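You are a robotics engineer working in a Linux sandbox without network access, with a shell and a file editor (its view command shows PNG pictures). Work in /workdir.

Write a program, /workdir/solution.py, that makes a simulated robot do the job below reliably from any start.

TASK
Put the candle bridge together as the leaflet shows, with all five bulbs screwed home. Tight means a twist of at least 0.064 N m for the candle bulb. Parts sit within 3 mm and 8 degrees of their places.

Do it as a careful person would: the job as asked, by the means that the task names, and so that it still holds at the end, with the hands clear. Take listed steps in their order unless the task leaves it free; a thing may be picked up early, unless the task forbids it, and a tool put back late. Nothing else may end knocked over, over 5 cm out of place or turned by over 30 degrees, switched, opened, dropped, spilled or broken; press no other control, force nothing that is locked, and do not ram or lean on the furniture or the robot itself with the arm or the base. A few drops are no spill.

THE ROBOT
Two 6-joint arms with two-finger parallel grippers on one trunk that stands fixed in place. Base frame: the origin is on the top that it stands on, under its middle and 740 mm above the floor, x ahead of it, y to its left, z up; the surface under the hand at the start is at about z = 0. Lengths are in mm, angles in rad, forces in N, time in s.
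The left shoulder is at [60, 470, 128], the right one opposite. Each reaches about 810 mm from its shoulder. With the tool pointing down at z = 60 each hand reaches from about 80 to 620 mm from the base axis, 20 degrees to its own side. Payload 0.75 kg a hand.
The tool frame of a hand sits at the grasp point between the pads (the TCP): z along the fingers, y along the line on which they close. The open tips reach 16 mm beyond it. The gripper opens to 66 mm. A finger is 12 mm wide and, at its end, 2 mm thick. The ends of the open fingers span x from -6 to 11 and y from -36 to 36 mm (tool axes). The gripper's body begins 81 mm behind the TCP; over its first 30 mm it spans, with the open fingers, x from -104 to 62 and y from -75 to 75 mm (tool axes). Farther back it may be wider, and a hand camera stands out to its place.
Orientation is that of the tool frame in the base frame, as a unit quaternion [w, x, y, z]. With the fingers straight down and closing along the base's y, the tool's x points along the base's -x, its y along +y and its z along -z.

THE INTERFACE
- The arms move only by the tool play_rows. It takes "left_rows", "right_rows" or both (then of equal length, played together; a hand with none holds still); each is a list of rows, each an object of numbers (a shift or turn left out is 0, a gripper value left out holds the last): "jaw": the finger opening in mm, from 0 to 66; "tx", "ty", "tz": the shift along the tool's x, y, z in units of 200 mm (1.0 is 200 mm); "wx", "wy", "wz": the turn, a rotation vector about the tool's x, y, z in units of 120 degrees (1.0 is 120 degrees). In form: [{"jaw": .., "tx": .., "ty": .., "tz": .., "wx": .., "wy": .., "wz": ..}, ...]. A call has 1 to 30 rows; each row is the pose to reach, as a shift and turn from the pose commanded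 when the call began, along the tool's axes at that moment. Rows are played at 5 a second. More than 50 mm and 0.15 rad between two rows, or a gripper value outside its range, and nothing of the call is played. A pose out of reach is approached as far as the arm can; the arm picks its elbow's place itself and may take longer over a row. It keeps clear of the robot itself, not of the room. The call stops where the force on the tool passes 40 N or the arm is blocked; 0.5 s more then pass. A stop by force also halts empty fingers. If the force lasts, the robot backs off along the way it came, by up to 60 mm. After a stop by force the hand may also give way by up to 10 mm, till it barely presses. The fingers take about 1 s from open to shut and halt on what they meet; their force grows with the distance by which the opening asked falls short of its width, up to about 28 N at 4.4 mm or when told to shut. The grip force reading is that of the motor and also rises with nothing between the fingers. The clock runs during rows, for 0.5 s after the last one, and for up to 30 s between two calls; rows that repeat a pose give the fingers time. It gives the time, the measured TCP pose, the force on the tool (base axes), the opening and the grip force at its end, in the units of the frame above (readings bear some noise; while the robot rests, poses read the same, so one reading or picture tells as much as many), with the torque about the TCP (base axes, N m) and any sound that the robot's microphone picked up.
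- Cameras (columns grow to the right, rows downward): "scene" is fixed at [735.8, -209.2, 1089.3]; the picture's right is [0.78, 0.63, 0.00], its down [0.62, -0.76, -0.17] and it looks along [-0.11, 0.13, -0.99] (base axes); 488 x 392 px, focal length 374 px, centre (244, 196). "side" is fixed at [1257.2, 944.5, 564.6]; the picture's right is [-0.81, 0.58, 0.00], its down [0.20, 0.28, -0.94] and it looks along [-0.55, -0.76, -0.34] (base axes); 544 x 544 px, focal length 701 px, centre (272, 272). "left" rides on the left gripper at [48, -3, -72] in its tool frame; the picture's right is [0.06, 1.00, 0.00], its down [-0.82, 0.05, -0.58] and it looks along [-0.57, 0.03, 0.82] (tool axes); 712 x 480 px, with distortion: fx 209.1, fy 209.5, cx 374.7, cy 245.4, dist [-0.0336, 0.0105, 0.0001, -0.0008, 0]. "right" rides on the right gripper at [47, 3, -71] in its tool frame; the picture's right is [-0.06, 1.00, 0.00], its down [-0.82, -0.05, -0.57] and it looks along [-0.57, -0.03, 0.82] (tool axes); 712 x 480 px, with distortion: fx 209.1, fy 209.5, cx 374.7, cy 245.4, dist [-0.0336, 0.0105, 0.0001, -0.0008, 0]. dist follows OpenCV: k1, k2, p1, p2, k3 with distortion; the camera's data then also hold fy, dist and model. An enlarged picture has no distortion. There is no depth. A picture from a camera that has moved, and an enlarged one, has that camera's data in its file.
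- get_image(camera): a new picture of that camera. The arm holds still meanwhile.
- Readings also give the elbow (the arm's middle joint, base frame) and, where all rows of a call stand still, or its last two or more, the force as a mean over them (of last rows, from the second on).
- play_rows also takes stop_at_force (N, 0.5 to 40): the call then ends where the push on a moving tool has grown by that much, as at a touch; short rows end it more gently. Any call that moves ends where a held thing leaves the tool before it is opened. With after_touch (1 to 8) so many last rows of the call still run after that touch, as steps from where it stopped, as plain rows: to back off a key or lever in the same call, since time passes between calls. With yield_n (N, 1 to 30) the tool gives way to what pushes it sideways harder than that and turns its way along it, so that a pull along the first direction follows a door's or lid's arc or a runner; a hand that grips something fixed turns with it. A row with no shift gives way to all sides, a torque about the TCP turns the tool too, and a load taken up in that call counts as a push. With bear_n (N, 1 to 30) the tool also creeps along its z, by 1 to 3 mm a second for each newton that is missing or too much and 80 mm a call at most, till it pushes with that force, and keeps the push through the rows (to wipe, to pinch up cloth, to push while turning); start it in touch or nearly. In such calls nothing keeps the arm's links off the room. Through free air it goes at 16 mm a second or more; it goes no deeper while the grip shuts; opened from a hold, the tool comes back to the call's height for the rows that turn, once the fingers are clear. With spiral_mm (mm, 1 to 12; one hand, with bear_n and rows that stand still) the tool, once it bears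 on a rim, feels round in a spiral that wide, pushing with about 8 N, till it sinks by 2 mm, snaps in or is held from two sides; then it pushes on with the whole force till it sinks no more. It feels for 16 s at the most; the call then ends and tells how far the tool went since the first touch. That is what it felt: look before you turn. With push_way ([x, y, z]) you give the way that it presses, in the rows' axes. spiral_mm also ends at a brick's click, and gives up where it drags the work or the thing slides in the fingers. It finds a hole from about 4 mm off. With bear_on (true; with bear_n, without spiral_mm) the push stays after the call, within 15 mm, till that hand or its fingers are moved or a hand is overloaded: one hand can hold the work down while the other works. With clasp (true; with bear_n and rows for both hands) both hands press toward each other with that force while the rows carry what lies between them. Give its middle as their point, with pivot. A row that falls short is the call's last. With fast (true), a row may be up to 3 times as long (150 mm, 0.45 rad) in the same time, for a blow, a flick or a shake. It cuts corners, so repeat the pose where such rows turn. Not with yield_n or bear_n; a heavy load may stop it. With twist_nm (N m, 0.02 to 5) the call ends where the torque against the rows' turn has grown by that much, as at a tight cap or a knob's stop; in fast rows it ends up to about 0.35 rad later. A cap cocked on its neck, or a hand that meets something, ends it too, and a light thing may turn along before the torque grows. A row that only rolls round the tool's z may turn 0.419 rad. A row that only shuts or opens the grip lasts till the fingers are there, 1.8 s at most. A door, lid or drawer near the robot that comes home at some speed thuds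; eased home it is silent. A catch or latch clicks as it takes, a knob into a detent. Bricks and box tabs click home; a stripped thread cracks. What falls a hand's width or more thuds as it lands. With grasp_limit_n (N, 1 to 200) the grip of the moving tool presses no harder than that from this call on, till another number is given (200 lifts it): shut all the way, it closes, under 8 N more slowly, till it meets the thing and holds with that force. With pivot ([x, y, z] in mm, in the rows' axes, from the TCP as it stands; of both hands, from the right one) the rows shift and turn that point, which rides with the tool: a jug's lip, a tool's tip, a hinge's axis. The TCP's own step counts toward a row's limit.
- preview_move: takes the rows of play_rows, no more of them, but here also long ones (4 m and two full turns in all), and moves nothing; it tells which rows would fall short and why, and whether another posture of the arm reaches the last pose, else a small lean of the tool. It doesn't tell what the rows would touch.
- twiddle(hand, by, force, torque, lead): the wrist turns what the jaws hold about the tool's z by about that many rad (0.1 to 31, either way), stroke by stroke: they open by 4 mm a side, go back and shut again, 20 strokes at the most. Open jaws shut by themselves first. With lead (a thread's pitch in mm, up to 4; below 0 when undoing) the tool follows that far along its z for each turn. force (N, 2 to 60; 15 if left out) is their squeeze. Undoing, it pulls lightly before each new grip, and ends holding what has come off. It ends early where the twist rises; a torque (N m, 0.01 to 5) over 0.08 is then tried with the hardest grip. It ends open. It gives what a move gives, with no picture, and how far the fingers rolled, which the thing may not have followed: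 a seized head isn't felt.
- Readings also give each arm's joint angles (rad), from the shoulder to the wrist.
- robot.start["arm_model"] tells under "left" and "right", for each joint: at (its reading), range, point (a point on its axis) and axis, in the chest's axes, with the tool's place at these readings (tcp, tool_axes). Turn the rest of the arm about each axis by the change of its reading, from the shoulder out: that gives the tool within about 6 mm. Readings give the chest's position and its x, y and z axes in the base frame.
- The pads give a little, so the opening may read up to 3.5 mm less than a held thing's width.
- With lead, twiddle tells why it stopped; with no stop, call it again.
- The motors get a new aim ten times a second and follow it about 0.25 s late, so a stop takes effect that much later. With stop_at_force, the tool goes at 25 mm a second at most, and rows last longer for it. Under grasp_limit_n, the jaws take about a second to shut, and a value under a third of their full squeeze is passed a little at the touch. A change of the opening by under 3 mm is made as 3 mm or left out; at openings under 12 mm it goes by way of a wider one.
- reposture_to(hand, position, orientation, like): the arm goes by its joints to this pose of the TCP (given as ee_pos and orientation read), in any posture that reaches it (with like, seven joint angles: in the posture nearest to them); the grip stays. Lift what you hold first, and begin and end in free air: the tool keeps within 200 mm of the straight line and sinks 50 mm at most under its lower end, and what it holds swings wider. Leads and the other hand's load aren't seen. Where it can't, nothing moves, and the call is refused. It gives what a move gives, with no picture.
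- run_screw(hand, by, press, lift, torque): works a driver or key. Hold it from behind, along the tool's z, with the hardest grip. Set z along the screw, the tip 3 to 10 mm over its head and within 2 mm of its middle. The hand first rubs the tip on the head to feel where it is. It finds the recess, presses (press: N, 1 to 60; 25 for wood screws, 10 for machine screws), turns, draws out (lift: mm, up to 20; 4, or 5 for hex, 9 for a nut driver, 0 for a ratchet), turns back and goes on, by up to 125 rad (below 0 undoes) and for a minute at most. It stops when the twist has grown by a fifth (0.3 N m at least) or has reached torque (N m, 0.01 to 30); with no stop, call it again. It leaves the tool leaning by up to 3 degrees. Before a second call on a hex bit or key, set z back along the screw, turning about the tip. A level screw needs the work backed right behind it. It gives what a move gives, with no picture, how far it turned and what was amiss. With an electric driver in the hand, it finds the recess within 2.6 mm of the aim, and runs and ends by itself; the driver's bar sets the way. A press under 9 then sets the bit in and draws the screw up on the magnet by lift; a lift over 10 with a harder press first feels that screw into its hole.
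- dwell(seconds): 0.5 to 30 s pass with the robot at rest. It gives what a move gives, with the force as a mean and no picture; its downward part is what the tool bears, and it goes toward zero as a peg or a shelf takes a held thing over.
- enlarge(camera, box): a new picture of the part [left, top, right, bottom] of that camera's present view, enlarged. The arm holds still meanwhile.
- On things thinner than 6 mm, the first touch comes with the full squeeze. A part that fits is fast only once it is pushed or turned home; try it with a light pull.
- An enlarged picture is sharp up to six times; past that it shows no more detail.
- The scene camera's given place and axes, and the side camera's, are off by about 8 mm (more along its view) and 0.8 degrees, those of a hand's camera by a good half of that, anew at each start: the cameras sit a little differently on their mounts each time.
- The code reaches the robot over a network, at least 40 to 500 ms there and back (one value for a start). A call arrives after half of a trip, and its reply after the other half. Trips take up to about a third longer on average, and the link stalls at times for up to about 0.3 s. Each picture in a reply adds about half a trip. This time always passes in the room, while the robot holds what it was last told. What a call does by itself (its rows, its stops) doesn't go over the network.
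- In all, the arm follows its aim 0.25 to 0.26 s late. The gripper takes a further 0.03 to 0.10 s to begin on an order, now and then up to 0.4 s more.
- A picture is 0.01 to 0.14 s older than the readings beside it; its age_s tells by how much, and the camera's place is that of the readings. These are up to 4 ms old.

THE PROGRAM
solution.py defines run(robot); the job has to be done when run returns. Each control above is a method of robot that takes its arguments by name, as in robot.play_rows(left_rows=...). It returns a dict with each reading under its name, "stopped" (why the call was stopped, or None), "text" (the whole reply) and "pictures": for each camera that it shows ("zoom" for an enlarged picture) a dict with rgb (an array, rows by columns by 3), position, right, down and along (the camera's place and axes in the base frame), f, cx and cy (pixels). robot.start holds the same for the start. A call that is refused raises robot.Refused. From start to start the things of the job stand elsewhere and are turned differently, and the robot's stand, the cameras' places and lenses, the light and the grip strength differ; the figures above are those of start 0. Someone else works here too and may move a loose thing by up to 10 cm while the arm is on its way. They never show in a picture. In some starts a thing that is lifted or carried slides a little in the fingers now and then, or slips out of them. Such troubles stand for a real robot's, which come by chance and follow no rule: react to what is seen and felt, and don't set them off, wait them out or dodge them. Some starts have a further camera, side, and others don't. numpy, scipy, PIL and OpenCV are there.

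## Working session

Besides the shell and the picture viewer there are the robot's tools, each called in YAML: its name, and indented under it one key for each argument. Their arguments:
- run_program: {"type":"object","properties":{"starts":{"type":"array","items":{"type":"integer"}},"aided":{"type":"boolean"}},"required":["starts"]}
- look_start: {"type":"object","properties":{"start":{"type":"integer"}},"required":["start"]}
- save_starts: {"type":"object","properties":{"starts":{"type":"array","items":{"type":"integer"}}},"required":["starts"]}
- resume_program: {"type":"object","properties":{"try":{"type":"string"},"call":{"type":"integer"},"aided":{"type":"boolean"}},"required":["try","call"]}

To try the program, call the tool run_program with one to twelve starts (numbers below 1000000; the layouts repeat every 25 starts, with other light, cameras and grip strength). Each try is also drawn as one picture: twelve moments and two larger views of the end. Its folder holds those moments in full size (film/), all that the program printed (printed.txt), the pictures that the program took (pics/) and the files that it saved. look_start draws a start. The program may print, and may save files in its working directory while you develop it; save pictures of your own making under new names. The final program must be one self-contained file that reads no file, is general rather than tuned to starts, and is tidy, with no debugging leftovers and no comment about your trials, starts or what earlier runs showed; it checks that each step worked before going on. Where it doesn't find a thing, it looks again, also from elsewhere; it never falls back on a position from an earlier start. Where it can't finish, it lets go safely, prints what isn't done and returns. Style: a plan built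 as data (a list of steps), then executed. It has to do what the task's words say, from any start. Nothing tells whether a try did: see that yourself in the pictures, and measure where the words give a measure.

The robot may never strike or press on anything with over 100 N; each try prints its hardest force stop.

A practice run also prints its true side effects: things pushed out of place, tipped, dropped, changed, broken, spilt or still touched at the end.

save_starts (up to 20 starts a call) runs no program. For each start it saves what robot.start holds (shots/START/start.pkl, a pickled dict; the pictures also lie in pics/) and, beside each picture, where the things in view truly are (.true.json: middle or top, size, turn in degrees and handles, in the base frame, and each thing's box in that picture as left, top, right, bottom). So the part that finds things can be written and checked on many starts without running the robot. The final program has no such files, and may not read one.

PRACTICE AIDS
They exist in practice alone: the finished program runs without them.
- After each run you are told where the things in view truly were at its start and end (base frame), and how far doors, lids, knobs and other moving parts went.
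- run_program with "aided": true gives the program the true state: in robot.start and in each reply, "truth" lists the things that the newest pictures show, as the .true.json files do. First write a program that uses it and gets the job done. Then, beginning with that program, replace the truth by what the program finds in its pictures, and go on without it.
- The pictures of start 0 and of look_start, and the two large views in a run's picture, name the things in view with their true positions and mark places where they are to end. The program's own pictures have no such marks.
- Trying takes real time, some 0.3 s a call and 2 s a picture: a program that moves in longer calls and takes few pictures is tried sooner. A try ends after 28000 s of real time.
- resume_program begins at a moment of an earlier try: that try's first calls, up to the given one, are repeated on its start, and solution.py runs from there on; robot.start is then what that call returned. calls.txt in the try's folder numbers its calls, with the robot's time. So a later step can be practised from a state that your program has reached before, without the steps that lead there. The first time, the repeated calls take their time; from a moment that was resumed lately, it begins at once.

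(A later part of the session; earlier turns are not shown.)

View /workdir/m.png

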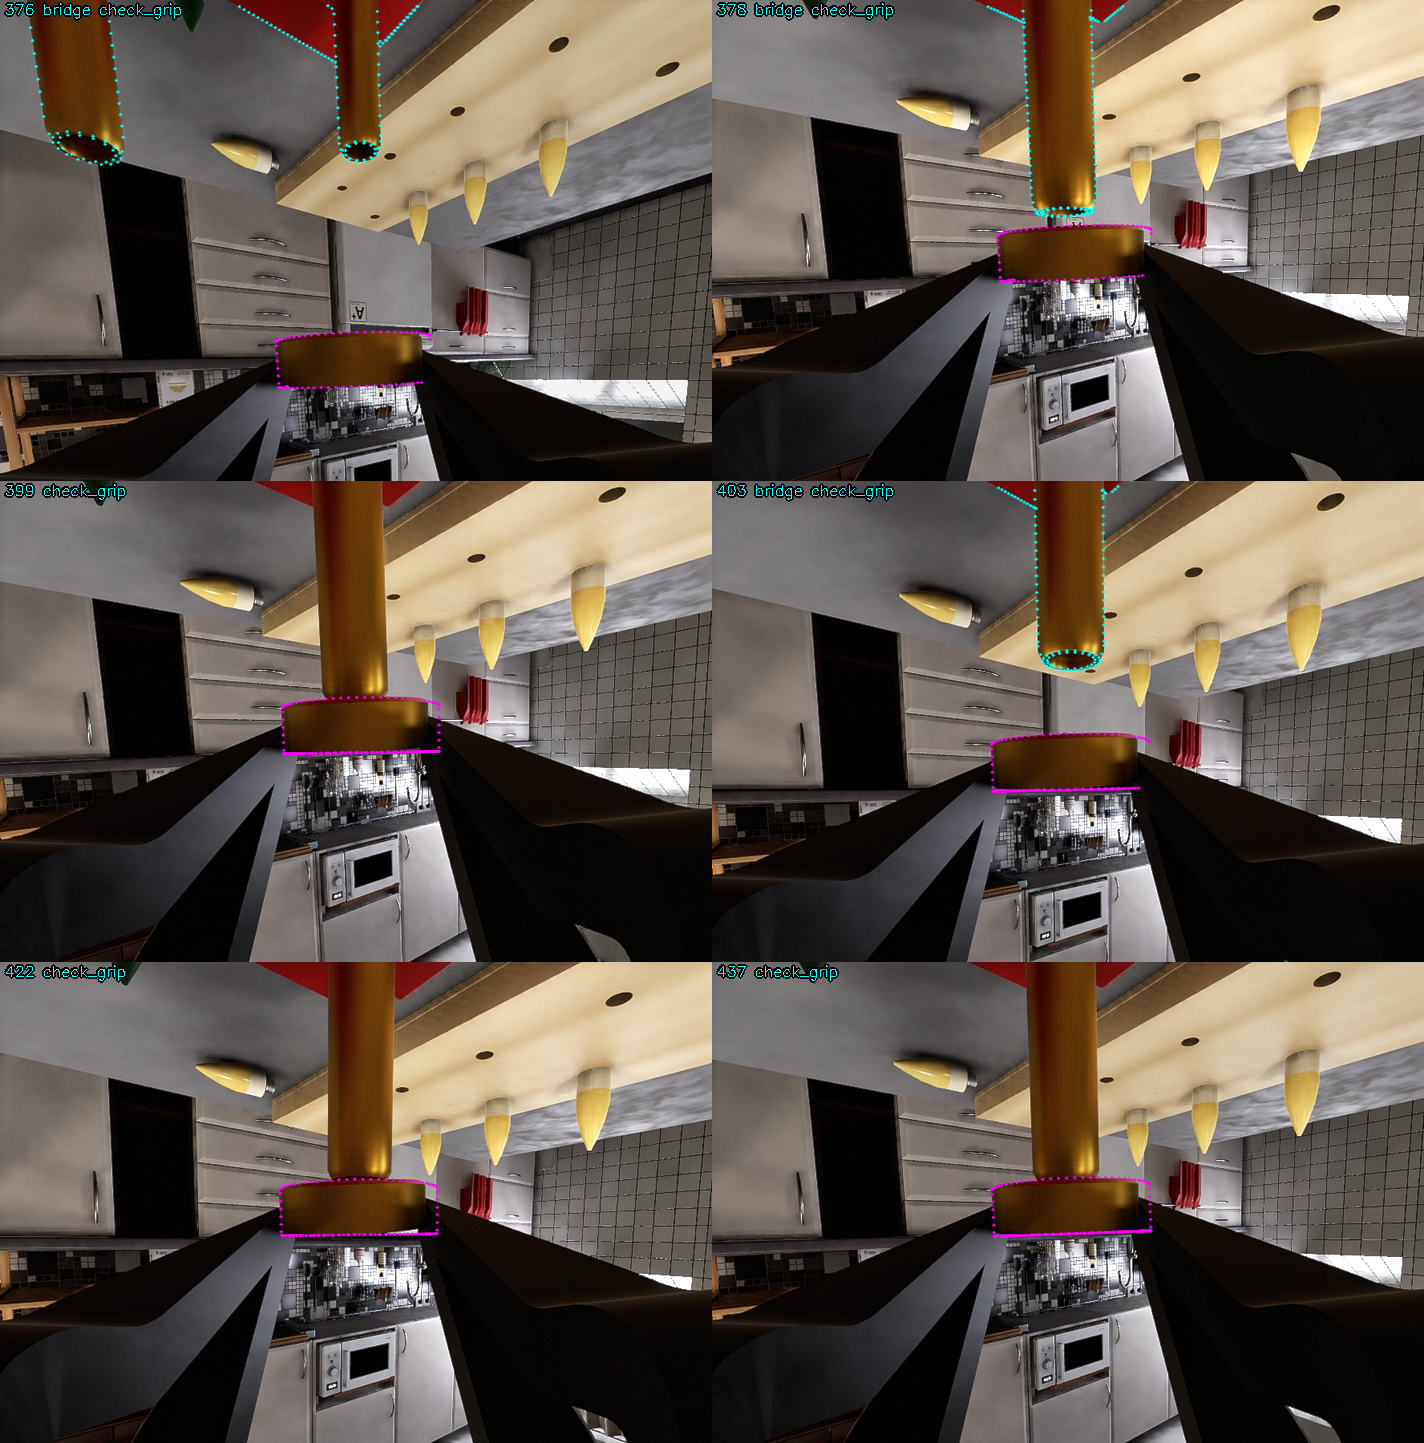

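```bash
cd /workdir; sed -n 380,386p runs/024_start0/calls.txt; dev/L 024_start1 80 95;  dev/L 024_start1 230 245; dev/L 024_start1 320 905 | grep -v "before opening" | cut -c1-200
```

```text
380 674.5 s play_rows
381 676.1 s play_rows
382 677.4 s play_rows
383 677.8 s enlarge
384 679.1 s play_rows
385 680.7 s play_rows
386 682.4 s play_rows
 80 150 grip 32 31.5 Tq [0.05, 0.1, 0.01] F [5.8, -6.2, 0.5]
 82 152 bridge n852 f0.82 l0.70 [-0.1 -0. -0.5] [ 0. 0. -0.]
 82 152 check_seats tree n86 f0.76 l0.68 [-1.3 -0. -1. ] 0.8
 82 152 seats [('tree', True, 0)]
 82 152 TAKE right tree [423.8 72.2 144.4] tilt0 h20/45 jaw32 > bridge[ 31 -42] 2.9 cpu15
 85 166 bridge n566 f0.82 l0.72 [-0.1 0.3 0. ] [ 0.1 -0. 0. ]
 85 166 pinpoint tree n68 f0.84 l0.82 [ 0.4 0.8 -0.4] 1.5 [424.2 73. 143.9] tilt0
 87 168 pinpoint tree n158 f0.81 l0.76 [-0.1 -0.6 -0.1] 0.1 [424. 72.4 143.8] tilt0
 91 173 ease 12.4/0.8 8.9/0.9 10.1/0.5 miss [ 0.5 0.1 10.1] owed [-0.1 0.5 -8.2] F [2.4, 3.2, 2.3]
 91 173 PRINT Trouble while trying to put a tree in place 2: the fingers do not get round a tree
 91 173 TAKE right tree [424. 72.4 143.8] tilt0 h20/45 jaw32 > bridge[ 31 -42] 2.9 cpu16
 93 176 bridge n556 f0.83 l0.70 [-0.1 -0. -0.2] [0.1 0. 0. ]
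 93 176 pinpoint tree n68 f0.81 l0.69 [ 0.2 0.4 -0.1] 0.2 [424.2 72.8 143.7] tilt0
 95 178 pinpoint tree n152 f0.81 l0.75 [-0.2 -0.3 0.1] 0.1 [424. 72.6 143.8] tilt0
 230 373 grip 32 32.5 Tq [0.09, -0.12, 0.02] F [-6.4, -3.2, 0.7]
 232 375 bridge n411 f0.75 l0.62 [ 0.4 -0.6 0.7] [ 0.2 -0.3 0. ]
 232 375 check_seats tree n86 f0.79 l0.72 [-0.5 -0.8 0.2] 1.3
 232 375 seats [('tree', True, 0)]
 232 375 TAKE left tree [498.7 249.1 23.6] tilt0 h24/35 jaw32 > bridge[ 31 125] 2.6 cpu25
 235 388 update [('bulb', [442, 247, 28], 0, 0.64), ('tree', [499, 249, 23], 0, 0.61)]
 235 388 pinpoint tree n76 f0.82 l0.69 [ 0.1 0.4 -0.7] 0.6 [499.7 249.6 22.9] tilt0
 237 390 pinpoint tree n174 f0.81 l0.75 [-0.5 -0.3 0. ] 0.2 [499.2 249.3 22.9] tilt0
 241 396 ease 16.7/0.3 15.2/1.1 13.2/2.1 miss [ 1.7 -1.2 13.2] owed [-2.2 1.6 -7.9] F [2.5, -1.8, 0.4]
 241 396 PRINT Trouble while trying to put a tree in place 4: the fingers do not get round a tree
 241 396 TAKE left tree [499.2 249.3 22.9] tilt0 h24/35 jaw32 > bridge[ 31 125] 2.6 cpu26
 243 399 update [('bulb', [442, 248, 28], 0, 0.64), ('tree', [499, 248, 23], 0, 0.62)]
 243 399 pinpoint tree n76 f0.82 l0.71 [-0.1 0.9 -0.7] 0.7 [499.7 249.7 22.9] tilt0
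 245 401 pinpoint tree n176 f0.82 l0.79 [-0.8 -0.1 -0. ] 0.2 [498.9 249.5 22.9] tilt0
 320 508 TAKE left cup [555.9 30. 5.1] tilt0 h9/35 jaw50 > bridge[-20 165] 2.9 cpu31
 324 523 update [('cup', [553, 30, 5], 0, 0.47)]
 324 523 pinpoint cup n147 f0.44 l0.29 [ 1.6 -1.7 -2.6] 2.1 [555.5 28.4 3.2] tilt2
 324 523 follow_part failed
 324 523 TAKE left cup [555.5 28.4 3.2] tilt2 h11/30 jaw50 > table[460 560] 6.6 cpu35
 326 528 pinpoint cup n146 f0.64 l0.50 [-0.3 0.2 1.4] 2.9 [555.2 28.6 4.6] tilt1
 328 530 pinpoint cup n333 f0.05 l0.02 [-2.5 -1.5 -0. ] 1.5 [552.7 27. 4.5] tilt0
 328 530 TAKE left cup [555.2 28.6 4.6] tilt1 h9/35 jaw50 > bridge[-20 165] 3.7 cpu36
 330 534 update [('cup', [528, -28, 5], 0, 0.53)]
 330 534 PRINT Trouble while trying to put a cup in place 5: a cup is not where it was
 345 541 SURVEY {'bridge': ([441.0, -11.0], -2.8), 'rack': ([497.0, -332.0], -0.2), 'stand': ([496.0, 329.0], 0.1), 'leaflet': ([277.0, 22.0], 3.3), 'edge': ([713.0, 0.0], 0.0)} [0, 5, 5, 5]
 345 541 TAKE right cup [529.7 -29.8 5.8] tilt0 h11/30 jaw50 > table[325 90] 7.2 cpu43
 347 557 update [('cup', [529, -29, 5], 0, 0.61)]
 347 557 pinpoint cup n133 f0.74 l0.62 [ 0.3 0.6 -0.9] 0.3 [529.3 -28.8 4.9] tilt0
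 349 560 pinpoint cup n304 f0.84 l0.81 [-0. 0.1 0.4] 0.2 [529.3 -28.7 5.3] tilt0
 355 567 ease 16.8/1.3 10.8/0.5 6.7/0.1 2.2/0.6 -4.1/1.5 miss [-0.7 -1.4 -4.1] owed [0.2 0.8 2.8] F [1.9, 2.9, 1.5]
 357 570 grip 0 35.0 Tq [-0.13, 0.02, -0.01] F [0.0, 0.1, 1.4]
 359 572 check_grip cup n255 f0.76 l0.68 [ 1. -0.1 -0.1] 0.1
 359 572 SETDOWN cup table[ 448 -490] h7/30
 361 580 check_grip cup n254 f0.81 l0.75 [ 0. 0. -0.] 0.1
 367 588 ease 7.8/0.4 5.3/0.1 1.6/0.6 0.6/0.9 -0.2/0.2 miss [ 0.2 -0.1 -0.2] owed [-0.6 0.3 -0.2] F [0.0, -0.6, 4.3]
 367 588 let go, foot off rest [ 0.2 -0.1 -1.7] F [0.0, -0.6, 4.3]
 369 590 grip 56 55.9 Tq [0.01, 0.06, 0.01] F [-0.1, -1.3, 0.8]
 370 592 TAKE right cup [ 451.6 -490.7 14.3] tilt29 h9/45 jaw50 > table[555 30] 6.7 cpu47
 372 595 update [('cup', [446, -488, 5], 0, 0.71)]
 372 595 pinpoint cup n126 f0.72 l0.64 [ 0.4 -0. -1.1] 1.4 [ 447.2 -488.3 4.7] tilt1
 372 595 follow_part failed
 372 595 TAKE right cup [ 558.7 -316.4 17.8] tilt0 h9/45 jaw50 > table[555 30] 7.3 cpu48
 374 600 update [('cup', [558, -314, 17], 0, 0.59), ('cup', [497, -296, 17], 0, 0.49), ('sleeve', [560, -371, 43], 16, 0.27)]
 374 600 pinpoint cup n137 f0.57 l0.46 [-1.2 0.9 0.9] 1.6 [ 557.6 -313.3 18.7] tilt1
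 376 602 pinpoint cup n323 f0.42 l0.26 [-0.9 1. 0.7] 3.2 [ 556.7 -312.3 19.4] tilt4
 376 602 TAKE right cup [ 497. -297. 17.8] tilt0 h9/45 jaw50 > table[555 30] 7.3 cpu50
 378 606 update [('cup', [557, -314, 17], 0, 0.58), ('cup', [496, -295, 17], 0, 0.55), ('cup', [436, -274, 17], 0, 0.51)]
 378 606 pinpoint cup n128 f0.66 l0.49 [ 0.3 -2.8 -1.6] 1.1 [ 496.7 -298.1 16.2] tilt1
 380 608 pinpoint cup n333 f0.75 l0.67 [0.1 0.9 1. ] 1.4 [ 496.8 -297.2 17.2] tilt0
 386 615 ease 19.4/0.4 13.7/0.1 8.9/0.4 3.1/0.5 0.5/0.2 miss [-0.1 0.2 0.5] owed [ 0.4 -0.2 0.1] F [-0.8, -0.3, 1.4]
 388 618 grip 0 33.8 Tq [-0.04, 0.1, -0.01] F [3.1, 2.7, 2.1]
 390 620 check_grip cup n216 f0.75 l0.60 [-1.8 2.4 -0.1] 1.2
 390 620 SETDOWN cup table[555 30] h9/46
 393 629 check_grip cup n218 f0.70 l0.62 [ 0. 0.2 -0.3] 0.3
 405 644 ease 5.5/0.5 5.8/0.7 3.7/1.5 0.9/1.1 1.0/1.1 1.0/1.1 0.9/1.0 0.8/1.1 0.7/0.9 0.8/0.9 0.8/0.8 miss [-0.2 0.8 0.8] owed [ 0.6 -3.9 -5.7] F [-4.3, -1.5, 4.3]
 405 644 let go, foot off rest [-0. 1. -0.5] F [-4.3, -1.5, 4.3]
 407 646 grip 50 49.8 Tq [0.04, -0.01, 0.0] F [-7.3, -6.5, 0.9]
 408 647 TAKE left cup [555.9 30. 5.1] tilt0 h9/35 jaw50 > bridge[-20 165] 2.9 cpu51
 412 662 update [('cup', [554, 26, 5], 0, 0.44)]
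 412 662 pinpoint cup n147 f0.54 l0.43 [ 1.3 -1.4 -2.6] 2.0 [556.2 25.6 3.2] tilt2
 412 662 follow_part failed
 412 662 TAKE left cup [556.2 25.6 3.2] tilt2 h11/30 jaw50 > table[460 560] 6.3 cpu54
 414 668 pinpoint cup n146 f0.67 l0.55 [-0.6 1.1 1.5] 1.1 [555.7 26.7 4.7] tilt0
 416 670 pinpoint cup n336 f0.78 l0.63 [-0.4 0.5 0.8] 0.6 [555.3 27.3 5.4] tilt0
 422 677 ease 12.3/1.2 9.5/0.2 6.3/1.2 1.3/0.7 0.4/0.7 miss [ 0.5 -0.5 0.4] owed [-0.6 0.8 -1.3] F [0.6, -0.5, 2.2]
 424 680 grip 0 33.7 Tq [0.02, -0.08, 0.01] F [-8.7, 7.2, 0.3]
 426 682 check_grip cup n283 f0.82 l0.77 [-1.6 -0.1 -0.5] 0.2
 426 682 SETDOWN cup table[460 560] h10/29
 429 690 check_grip cup n288 f0.79 l0.73 [-0. -0.1 -0.1] 0.1
 439 702 ease 9.1/1.0 6.5/0.2 2.9/0.5 1.2/0.9 1.2/1.5 1.0/1.6 0.9/1.9 0.8/2.0 0.7/2.2 miss [1.7 1.4 0.7] owed [-2.8 -3.2 -5.6] F [-2.5, -1.5, 12.1]
 439 702 let go, foot off rest [ 1.8 1.4 -0.7] F [-2.5, -1.5, 12.1]
 441 705 grip 50 49.6 Tq [0.01, -0.05, 0.01] F [-1.0, -1.3, -0.7]
 442 707 TAKE left cup [460. 560. 5.1] tilt0 h9/0 jaw50 > bridge[-20 165] 2.2 cpu56
 444 710 update [('cup', [459, 561, 5], 0, 0.53)]
 444 710 pinpoint cup n142 f0.77 l0.66 [ 0.4 -0.1 -1.3] 1.5 [460.1 561.3 4.5] tilt1
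 446 712 pinpoint cup n315 f0.81 l0.71 [-0.4 0.1 0.3] 1.5 [459.6 561.4 4.8] tilt0
 452 720 ease 19.9/3.7 16.1/2.4 11.1/0.6 6.1/0.8 0.2/0.4 miss [ 0.2 -0.3 0.2] owed [-1.1 0.1 -0.1] F [1.0, 1.0, 1.6]
 454 722 grip 0 33.7 Tq [0.0, 0.13, 0.0] F [-1.1, -0.5, 1.2]
 456 724 check_grip cup n296 f0.82 l0.74 [ 1.5 -0.8 0.5] 0.5
 456 724 INSERT cup bridge[-20 165] h8/0 jaw50 q [-0.7 0.5 1.2 -0. 1.4 -0. ]
 458 729 check_grip cup n213 f0.79 l0.74 [-0. 0. -0.] 0.3
 458 729 bridge n485 f0.79 l0.71 [ 0.2 -0.1 0. ] [-0.1 0.1 -0.1]
 460 732 check_grip cup n213 f0.81 l0.76 [-0. 0. 0.1] 0.1
 460 732 bridge n383 f0.80 l0.47 [-0.1 0. -0.6] [-0.1 -0.1 -0. ]
 472 745 ease 12.5/0.8 11.5/0.2 11.4/0.1 9.1/0.2 7.0/0.4 6.2/0.2 5.4/0.3 4.1/0.4 2.8/0.3 0.8/0.4 0.2/0.5 miss [0.4 0.3 0.2] owed [-0.4 -0.4 -1.9] F [2.3, -4.2, 1.2]
 473 745 check_grip cup n205 f0.78 l0.71 [ 0. 0. -0.1] 0.4
 480 753 ease 47.6/0.1 41.5/0.1 33.8/0.2 24.2/0.1 14.9/0.5 5.8/0.2 -0.5/0.2 miss [ 0.1 -0.2 -0.5] owed [ 0.1 0.1 -1.5] F [0.3, -0.6, 2.6]
 480 753 let go, foot off rest [ 0.2 -0.2 2.9] F [0.3, -0.6, 2.6]
 482 756 grip 50 49.6 Tq [-0.01, -0.05, 0.02] F [-3.3, 3.1, -1.1]
 484 758 bridge n489 f0.82 l0.70 [-0.4 -0.1 0.1] [-0.1 -0. -0.1]
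 484 758 check_seats cup n118 f0.80 l0.67 [-0.2 0.2 1.1] 0.6
 484 758 seats [('cup', True, 0)]
 484 758 TAKE right cup [ 436.5 -274.1 17.8] tilt0 h9/35 jaw50 > bridge[-20 82] 3.1 cpu58
 487 770 update [('cup', [436, -274, 17], 0, 0.49)]
 487 770 pinpoint cup n131 f0.51 l0.44 [-0.7 1.5 -0.9] 2.2 [ 435.8 -272.7 16.9] tilt2
 489 772 pinpoint cup n272 f0.51 l0.29 [ 0.4 -0.8 0.6] 4.8 [ 436.2 -273.6 17.5] tilt3
 495 780 ease 17.1/1.8 10.7/1.6 6.0/0.3 1.4/0.7 0.2/1.0 miss [1. 0.1 0.2] owed [-0.6 0.3 0.1] F [-0.9, 0.1, 2.4]
 497 782 grip 0 35.0 Tq [0.08, 0.01, 0.06] F [-0.7, -0.7, 0.7]
 499 784 check_grip cup n250 f0.72 l0.56 [-0.8 -0.9 -0.3] 3.2
 499 784 INSERT cup bridge[-20 82] h9/38 jaw50 q [ 0.9 0.7 1. 0.1 0.8 -0.1]
 501 790 check_grip cup n178 f0.75 l0.67 [ 0. -0.1 -0.1] 0.2
 501 790 bridge n481 f0.75 l0.61 [-0.1 -0.2 0.1] [-0. -0.1 -0. ]
 503 793 check_grip cup n179 f0.74 l0.65 [-0.1 -0.1 0.1] 0.3
 503 793 bridge n638 f0.77 l0.62 [-0.1 -0.3 0.1] [-0.1 0.1 0. ]
 512 804 ease 6.5/0.5 6.6/0.3 5.8/0.5 1.3/0.0 1.1/0.3 0.8/0.4 0.8/0.3 -1.6/0.1 miss [ 0.1 0.1 -1.6] owed [-0.4 -0.2 -0.4] F [6.5, 9.2, 1.1]
 513 804 check_grip cup n159 f0.77 l0.67 [-0.1 -0.1 0. ] 0.3
 516 807 ease 27.2/1.1 19.6/0.7 17.9/0.7 miss [ 0.7 0.3 17.9] owed [-1.6 0.3 -7.4] F [3.5, 5.1, 0.8]
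 516 807 let go, foot off rest [ 0.6 -0. 48.1] F [3.5, 5.1, 0.8]
 518 810 grip 50 50.0 Tq [0.11, -0.04, 0.0] F [-2.2, -2.9, -2.5]
 520 812 bridge n675 f0.76 l0.55 [-0.5 -0.3 -0.1] [-0. 0. 0.1]
 520 812 check_seats cup n100 f0.78 l0.66 [0.1 0.4 1. ] 0.9
 520 812 seats [('cup', True, 0)]
 520 812 TAKE right cup [ 300.9 -241. 5.8] tilt0 h9/24 jaw50 > bridge[-20 0] 2.3 cpu60
 522 817 update [('cup', [300, -241, 5], 0, 0.66)]
 522 817 pinpoint cup n132 f0.73 l0.62 [-0. 0.4 -0.6] 0.6 [ 300. -241.3 5.2] tilt0
 524 819 pinpoint cup n298 f0.79 l0.72 [-0.1 0.1 0.1] 0.2 [ 300. -241.2 5.3] tilt0
 530 827 ease 16.9/0.8 12.7/0.9 7.2/0.4 2.4/0.4 0.1/0.7 miss [ 0.2 -0.7 0.1] owed [-0.1 0.8 -0.3] F [0.9, 0.1, 2.5]
 532 829 grip 0 35.0 Tq [-0.03, 0.07, 0.03] F [1.1, 0.5, 1.5]
 534 831 check_grip cup n271 f0.79 l0.70 [0.1 0.4 0.1] 0.2
 534 831 INSERT cup bridge[-20 0] h9/24 jaw50 q [0.9 0.5 1.1 0. 1.1 0.1]
 536 836 check_grip cup n191 f0.79 l0.72 [ 0. -0. -0.2] 0.2
 536 836 bridge n685 f0.76 l0.63 [-0.1 -0.4 0.5] [-0.1 0.1 -0. ]
 538 838 check_grip cup n191 f0.73 l0.65 [-0.2 -0.2 0.3] 0.1
 538 838 bridge n706 f0.78 l0.64 [-0.2 -0.5 0.9] [-0.1 0.1 0. ]
 545 846 ease 7.5/0.6 5.0/0.8 3.5/0.6 3.4/0.4 1.5/0.8 -0.3/0.6 miss [ 0.3 -0.6 -0.3] owed [-0. 0.7 -1.1] F [6.8, 8.0, 1.2]
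 546 846 check_grip cup n175 f0.74 l0.64 [-0. -0. 0.1] 0.2
 553 854 ease 48.5/0.1 39.8/0.3 31.0/0.5 23.6/0.4 15.6/0.2 8.9/0.4 3.8/0.3 miss [-0.1 0.3 3.8] owed [ 0.2 -0.2 -6.8] F [0.4, -0.2, 0.4]
 553 854 let go, foot off rest [-0.2 -0.1 8.7] F [0.4, -0.2, 0.4]
 555 856 grip 50 50.2 Tq [0.03, -0.05, -0.03] F [-4.5, -4.4, -2.3]
 557 858 bridge n1050 f0.78 l0.65 [-0.5 -0.7 0.1] [0.1 0. 0.1]
 557 858 check_seats cup n122 f0.74 l0.55 [0.3 0.2 1. ] 0.4
 557 858 seats [('cup', True, 0)]
 557 858 TAKE right cup [ 447.2 -488.3 4.7] tilt1 h9/0 jaw50 > bridge[-20 -82] 2.4 cpu62
 559 866 pinpoint cup n136 f0.73 l0.62 [-0.3 -0.2 -0.2] 0.6 [ 446.9 -488.6 4.5] tilt1
 561 867 pinpoint cup n287 f0.77 l0.65 [-0.2 0.5 0.9] 1.5 [ 446.6 -488.1 5.4] tilt0
 569 877 ease 20.6/4.5 15.6/4.6 12.7/3.8 9.8/2.0 7.5/1.4 2.5/0.5 0.1/0.5 miss [ 0.2 -0.4 0.1] owed [-0.9 0.9 -0.9] F [2.1, 0.0, 1.7]
 571 880 grip 0 34.9 Tq [-0.03, 0.08, -0.06] F [-0.1, 0.7, 1.0]
 573 882 check_grip cup n277 f0.81 l0.72 [-0. -2. 0.4] 0.3
 573 882 INSERT cup bridge[-20 -82] h9/0 jaw50 q [0.8 0.6 1. 0. 1.5 1.5]
 575 887 check_grip cup n195 f0.78 l0.69 [ 0.1 -0. -0. ] 0.0
 575 887 bridge n643 f0.76 l0.67 [0.5 0.3 0.6] [ 0. -0.1 0.1]
 577 889 check_grip cup n194 f0.73 l0.65 [ 0.1 -0.1 -0.2] 0.4
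 577 889 bridge n679 f0.79 l0.54 [ 0. -0.2 0.2] [-0. 0.2 0. ]
 585 899 ease 10.6/1.0 10.6/0.5 8.2/0.3 6.6/0.3 4.4/0.3 1.0/0.3 -0.6/0.4 miss [ 0.1 -0.3 -0.6] owed [-0.1 0.4 1. ] F [8.3, 8.5, 1.9]
 586 899 check_grip cup n194 f0.78 l0.72 [-0. 0.1 0. ] 0.1
 594 908 ease 45.7/0.2 36.9/0.3 28.0/0.5 19.0/0.3 13.9/0.2 5.2/0.2 1.3/0.1 -0.2/0.3 miss [ 0.2 -0.1 -0.2] owed [-0.1 0.2 -2.6] F [2.8, 3.0, 1.4]
 594 908 let go, foot off rest [ 0.3 -0.2 4. ] F [2.8, 3.0, 1.4]
 596 910 grip 50 49.8 Tq [-0.02, 0.05, 0.02] F [-0.5, 0.1, -0.8]
 598 912 bridge n967 f0.80 l0.65 [-0.4 -0.5 0. ] [-0. 0. 0.]
 598 912 check_seats cup n109 f0.77 l0.66 [-0.2 -0.3 0.8] 1.9
 598 912 seats [('cup', True, 0)]
 598 912 TAKE right cup [ 557.9 -314.3 17.8] tilt0 h9/0 jaw50 > bridge[ -20 -165] 2.2 cpu64
 600 917 update [('sleeve', [560, -372, 41], 0, 0.77), ('cup', [558, -315, 17], 0, 0.51)]
 600 917 pinpoint cup n123 f0.71 l0.56 [ 0.3 -0.3 0.2] 1.8 [ 558.7 -316. 18. ] tilt1
 602 919 pinpoint cup n279 f0.83 l0.77 [ 0.1 0.1 -1.1] 1.4 [ 558.7 -315.9 16.9] tilt0
 608 926 ease 17.7/0.9 14.1/0.7 8.5/0.1 4.4/0.8 -0.7/0.3 miss [ 0.1 0.2 -0.7] owed [-0.4 -0.2 -0.3] F [0.6, 0.5, 2.2]
 610 929 grip 0 33.8 Tq [0.01, -0.08, 0.0] F [-7.5, -2.4, 0.1]
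 612 931 check_grip cup n263 f0.83 l0.75 [0. 0.2 0.8] 0.3
 612 931 INSERT cup bridge[ -20 -165] h7/-1 jaw50 q [ 0.7 0.4 1.4 0. 1.3 -0. ]
 614 934 check_grip cup n190 f0.77 l0.64 [-0.1 -0. 0.1] 0.5
 614 934 bridge n341 f0.84 l0.69 [ 0. -0.5 -0.1] [0.1 0.2 0.1]
 616 937 check_grip cup n192 f0.81 l0.76 [ 0.1 0. -0. ] 0.4
 616 937 bridge n304 f0.81 l0.54 [-0.4 -0.6 -0.6] [-0.1 -0.2 0. ]
 624 947 ease 10.6/0.2 9.9/0.6 6.5/0.5 5.3/0.5 3.2/0.4 0.8/0.2 -0.1/0.2 miss [ 0.1 -0.2 -0.1] owed [-0.1 0.1 0.3] F [2.5, 1.2, 2.5]
 625 947 check_grip cup n174 f0.83 l0.79 [-0. 0. 0.] 0.2
 631 954 ease 48.5/0.1 39.6/0.7 28.8/0.7 18.6/0.2 9.3/0.2 0.4/0.1 miss [-0.1 0. 0.4] owed [-0.1 0.2 -0.5] F [0.9, -0.2, 1.3]
 631 954 let go, foot off rest [-0.5 -0.6 3.8] F [0.9, -0.2, 1.3]
 633 956 grip 50 49.8 Tq [-0.05, 0.01, -0.02] F [1.3, 1.4, 0.9]
 635 958 bridge n411 f0.83 l0.76 [-0.2 -0.7 -0.1] [-0.1 -0.1 -0. ]
 635 958 check_seats cup n105 f0.80 l0.66 [-0.7 0.3 1.3] 0.9
 635 958 seats [('cup', True, 0)]
 635 958 TAKE right sleeve [ 375.8 -461.3 11. ] tilt90 h48/55 jaw35 > bridge[-20 165] 3.7 cpu66
 637 966 update [('sleeve', [374, -462, 10], 90, 0.22)]
 637 966 pinpoint sleeve n88 f0.85 l0.78 [-0.3 0.1 -0.8] 0.8 [ 374.6 -462.2 10.2] tilt89
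 639 968 pinpoint sleeve n193 f0.82 l0.63 [ 0.1 -0. -0.2] 1.0 [ 374.7 -462.3 10. ] tilt88
 645 976 ease 17.1/0.5 11.8/0.3 7.3/0.3 1.2/1.0 -0.5/0.9 miss [-0.7 0.5 -0.5] owed [ 0.8 -0.7 0.9] F [-1.5, 0.8, 2.4]
 647 979 grip 0 20.7 Tq [0.04, -0.07, -0.01] F [0.5, -0.4, -0.1]
 649 980 check_grip sleeve n179 f0.79 l0.69 [-2.7 1.2 -1.1] 1.3
 649 980 INSERT sleeve bridge[-20 165] h48/56 jaw35 q [ 1. 0.8 0.9 0.4 0.5 -0.5]
 652 989 check_grip sleeve n98 f0.80 l0.70 [ 0.1 0.3 -0.2] 0.1
 652 989 bridge n129 f0.77 l0.61 [-0.8 -0.1 0. ] [-0.2 -0.1 0.1]
 654 994 check_grip sleeve n84 f0.72 l0.61 [-0.2 0.1 0.5] 3.5
 654 994 bridge n123 f0.80 l0.64 [-0.8 -0.7 0.4] [-0.1 0. 0.2]
 659 1000 ease 7.7/0.9 8.1/0.6 9.3/0.4 10.0/0.5 miss [ 0.3 0.5 10. ] owed [ 0. -0.2 -6.7] F [5.0, 6.4, 0.4]
 660 1000 check_grip sleeve n130 f0.75 l0.60 [-0.1 -0.3 -0.4] 3.2
 664 1004 check_grip sleeve n129 f0.74 l0.33 [ 0.1 -0.2 4.4] 2.5
 664 1004 bridge n110 f0.74 l0.47 [-0.5 -0.3 -0.3] [-0. -0.1 0. ]
 674 1017 ease 18.2/0.4 18.1/1.1 12.8/1.2 8.3/0.7 8.6/0.5 9.3/0.8 4.0/0.6 1.1/0.3 -0.2/0.6 miss [ 0.3 0.5 -0.2] owed [-0.2 -1. 0.8] F [3.9, 5.4, 3.1]
 675 1017 check_grip sleeve n130 f0.69 l0.36 [-0. -0.4 4.6] 2.7
 679 1021 check_grip sleeve n135 f0.70 l0.28 [0.4 0.3 5.4] 3.3
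 679 1021 bridge n194 f0.66 l0.10 [-1. -0.4 0.2] [-0. -0.1 0.1]
 679 1021 bridge n194 f0.66 l0.10 [-1. -0.4 0.2] [-0. -0.1 0.1]
 679 1021 PRINT Trouble while trying to put a sleeve in place 5: the bridge is not where it was
 680 1022 grip 0 20.7 Tq [0.09, -0.08, -0.08] F [-4.0, -5.9, -1.4]
 696 1032 SURVEY {'bridge': ([441.0, -11.0], -2.8), 'rack': ([497.0, -332.0], -0.2), 'stand': ([496.0, 329.0], 0.1), 'leaflet': ([277.0, 22.0], 3.3), 'edge': ([713.0, 0.0], 0.0)} [0, 0, 4, 5]
 698 1044 bridge n318 f0.65 l0.09 [-13.7 9.2 -15.4] [ 1. -6.6 -2.3]
 700 1048 bridge n785 f0.53 l0.26 [ 2.7 -5.8 -0.3] [-0.1 -0.7 -1. ]
 702 1052 bridge n397 f0.53 l0.30 [ 1.7 -6.7 -2.3] [ 0.7 0.6 -0.5]
 705 1063 bridge n621 f0.55 l0.28 [13.4 -5.3 -2. ] [0.7 1.2 0.4]
 707 1069 bridge n684 f0.54 l0.26 [ 3.9 -7.8 -1. ] [ 0.3 0.1 -2.4]
 709 1076 bridge n601 f0.80 l0.63 [21.9 -1.6 -0.8] [1.1 4.4 0.4]
 711 1082 bridge n549 f0.68 l0.17 [ 20. -10.7 0.8] [ 3.3 1.9 -0.1]
 711 1082 CAL right [ 18.1 -1.1 1.9 17.1 35.1 -18.9 1.2 -0.7 -0.8 2.6 2.2 -1. 8.4 -6.1 1.4 1. 0.8] [ 95.7 102.6 102.1]
 711 1082 SETDOWN sleeve table[555 30] h33/48
 713 1087 check_grip sleeve n156 f0.46 l0.27 [ 0.3 -0.4 -0.1] 1.6
 717 1092 ease 21.8/4.8 21.5/4.5 21.4/4.5 miss [ 3.6 2.7 21.4] owed [-3.3 -2.4 -8.3] F [3.8, 3.3, 9.8]
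 717 1092 let go, foot off rest [ 4.2 3.9 19.9] F [3.8, 3.3, 9.8]
 719 1094 grip 36 35.9 Tq [0.03, -0.05, -0.01] F [-10.0, -7.4, 1.0]
 720 1096 TAKE left sleeve [555.9 30. 30. ] tilt0 h48/35 jaw35 > bridge[-20 165] 2.3 cpu76
 724 1111 update [('sleeve', [543, 27, 29], 0, 0.39)]
 724 1111 pinpoint sleeve n99 f0.83 l0.77 [ 0.8 -0.6 -1.4] 0.2 [544.6 26.6 28.6] tilt0
 726 1113 pinpoint sleeve n226 f0.84 l0.80 [-0.4 0.1 0.8] 0.1 [544.2 26.7 29.3] tilt0
 730 1119 ease 19.9/0.4 15.8/0.4 13.6/0.2 miss [-0.1 0.2 13.6] owed [ 0.1 -0.2 -5.7] F [3.7, -3.8, 0.8]
 730 1119 PRINT Trouble while trying to put a sleeve in place 5: the fingers do not get round a sleeve
 730 1119 TAKE right sleeve [ 559.9 -372.7 42. ] tilt0 h48/55 jaw35 > bridge[-20 165] 3.4 cpu78
 734 1133 update [('sleeve', [576, -339, 41], 0, 0.4), ('sleeve', [484, -371, 41], 0, 0.33)]
 734 1133 PRINT Trouble while trying to put a sleeve in place 5: a sleeve is not where it was
 749 1139 SURVEY {'bridge': ([441.0, -11.0], -2.8), 'rack': ([497.0, -332.0], -0.2), 'stand': ([496.0, 329.0], 0.1), 'leaflet': ([277.0, 22.0], 3.3), 'edge': ([713.0, 0.0], 0.0)} [0, 0, 4, 5]
 749 1139 TAKE left sleeve [543.9 26.9 30. ] tilt0 h48/35 jaw35 > bridge[-20 165] 2.2 cpu82
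 751 1153 update [('sleeve', [543, 27, 29], 0, 0.38)]
 751 1153 pinpoint sleeve n98 f0.83 l0.74 [ 1.1 -0.8 -1.3] 0.3 [544.6 26.3 28.7] tilt0
 753 1155 pinpoint sleeve n225 f0.85 l0.80 [-0.7 0.6 0.7] 0.2 [544. 26.9 29.4] tilt0
 756 1160 ease 17.6/1.3 19.1/1.0 miss [ 0.8 -0.5 19.1] owed [-0.4 0.3 -7.9] F [3.5, -3.1, 1.2]
 756 1160 PRINT Trouble while trying to put a sleeve in place 5: the fingers do not get round a sleeve
 756 1160 TAKE right sleeve [ 473.6 -390.4 42. ] tilt0 h48/55 jaw35 > bridge[-20 165] 3.4 cpu83
 760 1175 update [('sleeve', [474, -369, 41], 0, 0.23)]
 760 1175 pinpoint sleeve n89 f0.55 l0.18 [ 2.8 -2.7 1.6] 2.1 [ 477.2 -372.4 43.6] tilt2
 760 1175 follow_part failed
 760 1175 TAKE right sleeve [ 351. -350.5 42. ] tilt0 h48/55 jaw35 > bridge[-20 165] 3.4 cpu84
 762 1178 update [('sleeve', [369, -346, 43], 24, 0.31), ('sleeve', [437, -339, 43], 31, 0.21)]
 762 1178 pinpoint sleeve n81 f0.46 l0.09 [ 1. -1.5 0.4] 0.6 [ 370.4 -348.3 44.2] tilt25
 762 1178 follow_part failed
 762 1178 TAKE right sleeve [ 437.7 -339.9 43.3] tilt31 h48/55 jaw35 > bridge[-20 165] 3.1 cpu85
 764 1182 update [('sleeve', [365, -340, 41], 0, 0.51), ('sleeve', [489, -381, 42], 6, 0.53), ('sleeve', [450, -361, 43], 8, 0.48)]
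 764 1182 pinpoint sleeve n86 f0.83 l0.75 [-1.8 -1.9 -2.4] 7.0 [ 449.1 -363. 40.9] tilt3
 764 1182 follow_part failed
 764 1182 TAKE right sleeve [ 490. -381.7 43. ] tilt6 h48/55 jaw35 > bridge[-20 165] 3.4 cpu86
 767 1191 update [('sleeve', [478, -407, 29], 0, 0.3), ('sleeve', [572, -370, 41], 0, 0.24)]
 767 1191 PRINT Trouble while trying to put a sleeve in place 5: a sleeve is not where it was
 782 1196 SURVEY {'bridge': ([441.0, -11.0], -2.8), 'rack': ([497.0, -332.0], -0.2), 'stand': ([496.0, 329.0], 0.1), 'leaflet': ([277.0, 22.0], 3.3), 'edge': ([713.0, 0.0], 0.0)} [0, 0, 4, 5]
 782 1196 TAKE right sleeve [ 473.6 -390.4 42. ] tilt0 h48/55 jaw35 > bridge[-20 165] 3.4 cpu90
 784 1211 update [('sleeve', [473, -369, 41], 0, 0.23), ('sleeve', [434, -354, 41], 0, 0.22)]
 784 1211 pinpoint sleeve n80 f0.61 l0.33 [0.2 0.1 0.1] 3.0 [ 474.2 -369.3 42.1] tilt3
 784 1211 follow_part failed
 784 1211 TAKE right sleeve [ 434.3 -354.2 42. ] tilt0 h48/55 jaw35 > bridge[-20 165] 3.4 cpu91
 787 1223 update [('sleeve', [442, -373, 41], 0, 0.48)]
 787 1223 pinpoint sleeve n71 f0.73 l0.67 [-1.6 -6.5 -5.3] 5.1 [ 441.1 -380.3 36.7] tilt5
 787 1223 follow_part failed
 787 1223 TAKE right sleeve [ 441.1 -380.3 36.7] tilt5 h48/55 jaw35 > bridge[-20 165] 3.4 cpu92
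 789 1226 pinpoint sleeve n78 f0.73 l0.65 [ 1.2 -0.1 -0.8] 1.5 [ 442.4 -380.4 35.9] tilt3
 791 1228 pinpoint sleeve n187 f0.78 l0.67 [ 1.5 -0.8 1.9] 2.5 [ 443.8 -381.2 37.9] tilt1
 797 1236 ease 17.2/0.6 12.4/0.3 6.9/0.5 1.9/0.4 -0.9/0.5 miss [-0.4 0.3 -0.9] owed [ 0.4 -0.5 0.7] F [-2.4, -0.3, 0.1]
 799 1239 grip 0 20.7 Tq [-0.03, 0.0, -0.05] F [1.7, 1.3, 1.1]
 801 1240 check_grip sleeve n138 f0.71 l0.62 [-3.4 0.9 1.1] 1.9
 801 1240 INSERT sleeve bridge[-20 165] h46/55 jaw35 q [ 1. 0.8 0.9 0.1 0.4 -0.2]
 804 1251 check_grip sleeve n114 f0.73 l0.48 [-0.1 -0.5 -0. ] 1.7
 804 1251 bridge n145 f0.55 l0.25 [ 4. 1.7 -1.1] [0.5 1.1 0.1]
 806 1255 check_grip sleeve n115 f0.67 l0.48 [ 0. -0.1 0.1] 0.6
 806 1255 bridge n141 f0.55 l0.29 [ 0.3 -0.9 1.5] [ 0.2 -0.5 -0.7]
 813 1263 ease 6.8/1.4 8.2/0.4 7.8/1.0 4.7/0.8 4.5/0.7 4.5/0.6 miss [-0.5 0.3 4.5] owed [ 0.6 -1.7 -6.4] F [6.4, 10.8, 1.9]
 814 1263 check_grip sleeve n114 f0.70 l0.49 [ 0.5 0.4 -0.1] 0.7
 818 1268 check_grip sleeve n113 f0.71 l0.45 [ 0.2 0.4 -0. ] 0.1
 818 1268 bridge n116 f0.52 l0.20 [3.2 0.1 0.6] [ 0.3 0.2 -0.2]
 818 1268 bridge n124 f0.56 l0.12 [11. 1.6 -2. ] [0.4 1.1 0.5]
 818 1268 PRINT Trouble while trying to put a sleeve in place 5: the bridge is not where it was
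 819 1269 grip 0 20.4 Tq [-0.08, 0.12, -0.01] F [1.0, 1.2, 1.9]
 835 1279 SURVEY {'bridge': ([441.0, -11.0], -2.8), 'rack': ([497.0, -332.0], -0.2), 'stand': ([496.0, 329.0], 0.1), 'leaflet': ([277.0, 22.0], 3.3), 'edge': ([713.0, 0.0], 0.0)} [0, 0, 3, 5]
 837 1294 bridge n262 f0.78 l0.51 [-14.3 18.8 -18.8] [-1.1 -6.9 -2.5]
 839 1298 bridge n767 f0.52 l0.25 [ 1.4 -6.8 3. ] [ 0.5 -0.9 -1.2]
 841 1302 bridge n409 f0.48 l0.23 [ 3.8 -1.8 -6. ] [ 0.5 1.2 -0.2]
 844 1313 bridge n605 f0.61 l0.29 [22. -1.7 -2.1] [2.1 2.7 0.6]
 846 1319 bridge n640 f0.51 l0.22 [ 1.5 -4.5 -3.1] [-0.5 1.6 -2.4]
 848 1326 bridge n526 f0.80 l0.66 [ 11.8 -13.3 -1.7] [1.4 3.4 0.3]
 850 1333 bridge n462 f0.81 l0.69 [ 19.7 -10.5 6. ] [ 3.5 2.5 -0.2]
 850 1333 CAL right [ 14.4 -3.7 -0.1 18.7 29.9 -20.2 -0.5 -1.2 -1.7 -0.3 -1.1 -1. 3.3 -11.4 1.5 1.3 0.2] [ 95.8 102.6 101.9]
 850 1333 INSERT sleeve bridge[-20 165] h46/54 jaw35 q [ 1. 0.9 0.8 0.1 0.5 -0.2]
 852 1337 check_grip sleeve n112 f0.75 l0.52 [ 0.2 -0.5 1.8] 1.0
 852 1337 bridge n132 f0.53 l0.20 [0.5 1.9 2.9] [ 0.5 -0.3 0. ]
 852 1337 bridge n128 f0.66 l0.46 [7. 1.4 1.3] [1.1 1.7 1.6]
 854 1341 check_grip sleeve n113 f0.72 l0.52 [ 0. -0.1 -0. ] 0.1
 854 1341 bridge n106 f0.44 l0.23 [3.8 2.7 1.8] [-0. -0.7 -0.4]
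 854 1341 bridge n101 f0.67 l0.46 [ 8.8 -2.7 4.8] [1. 1.6 2.1]
 859 1347 ease 8.1/0.6 7.8/0.9 7.9/0.8 7.8/0.6 miss [ 0.2 -0.6 7.8] owed [-0.9 0.8 -6.2] F [5.7, 6.6, 0.8]
 860 1347 check_grip sleeve n109 f0.69 l0.37 [0. 0.1 0.2] 1.7
 864 1351 check_grip sleeve n113 f0.71 l0.45 [-0.1 -0.3 -0.1] 1.7
 864 1351 bridge n113 f0.45 l0.17 [6.2 1.8 2.3] [ 0.2 0.1 -0.4]
 864 1351 bridge n109 f0.64 l0.43 [10. -1.8 3.4] [0.9 1.5 1.7]
 874 1363 ease 18.8/1.5 17.0/1.1 11.0/1.1 9.1/1.8 9.4/1.3 9.4/0.9 9.4/0.3 9.4/0.5 9.4/0.6 miss [-0.3 -0.5 9.4] owed [-1.1 -0.7 -7.3] F [0.0, -0.3, 3.4]
 875 1363 check_grip sleeve n113 f0.71 l0.51 [0.2 0.2 0. ] 0.2
 879 1367 check_grip sleeve n101 f0.71 l0.51 [ 0.1 0.1 -0.1] 0.2
 879 1367 bridge n140 f0.50 l0.17 [5.2 1.6 1.6] [ 0.5 -0.1 -0.4]
 879 1367 bridge n133 f0.64 l0.30 [10.3 0.4 0.6] [1.1 1.6 1.1]
 884 1373 ease 11.4/2.2 11.5/1.9 11.5/0.9 11.5/0.8 miss [ 0.7 -0.3 11.5] owed [-2.2 -0.7 -6.5] F [5.0, 5.7, 6.2]
 885 1373 check_grip sleeve n97 f0.70 l0.41 [-0.2 -0.5 0.2] 2.2
 889 1377 check_grip sleeve n105 f0.71 l0.40 [-0.3 -0.7 0.3] 1.7
 889 1377 bridge n109 f0.47 l0.23 [4.9 2.9 2. ] [-0.1 -0.7 -1.2]
 889 1377 bridge n99 f0.58 l0.31 [11.3 -0.4 2.2] [0.8 1.4 1.3]
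 896 1385 ease 13.2/0.8 11.7/1.0 10.7/1.9 10.8/1.9 10.7/1.2 10.7/1.2 miss [ 1.2 0.4 10.7] owed [-3.7 -1.5 -5.6] F [8.2, 11.1, 4.5]
 897 1385 check_grip sleeve n115 f0.68 l0.44 [-0.6 -1.2 0.4] 0.8
 901 1389 check_grip sleeve n98 f0.72 l0.47 [ 0.8 1.6 -0.5] 4.1
 901 1389 bridge n134 f0.51 l0.20 [6.2 2.5 1.9] [ 0.2 0.1 -0.3]
 901 1389 bridge n124 f0.64 l0.23 [10.7 1.6 0.4] [1. 1.5 0.9]
 901 1389 PRINT Trouble while trying to put a sleeve in place 5: the bridge is not where it was
 901 1389 PRINT <run_path>.Abort
 901 1389 Traceback (most recent call last):
 901 1389 PRINT END cpu104 seated [4, 5, 0, 0] checked 9 tight 0
```

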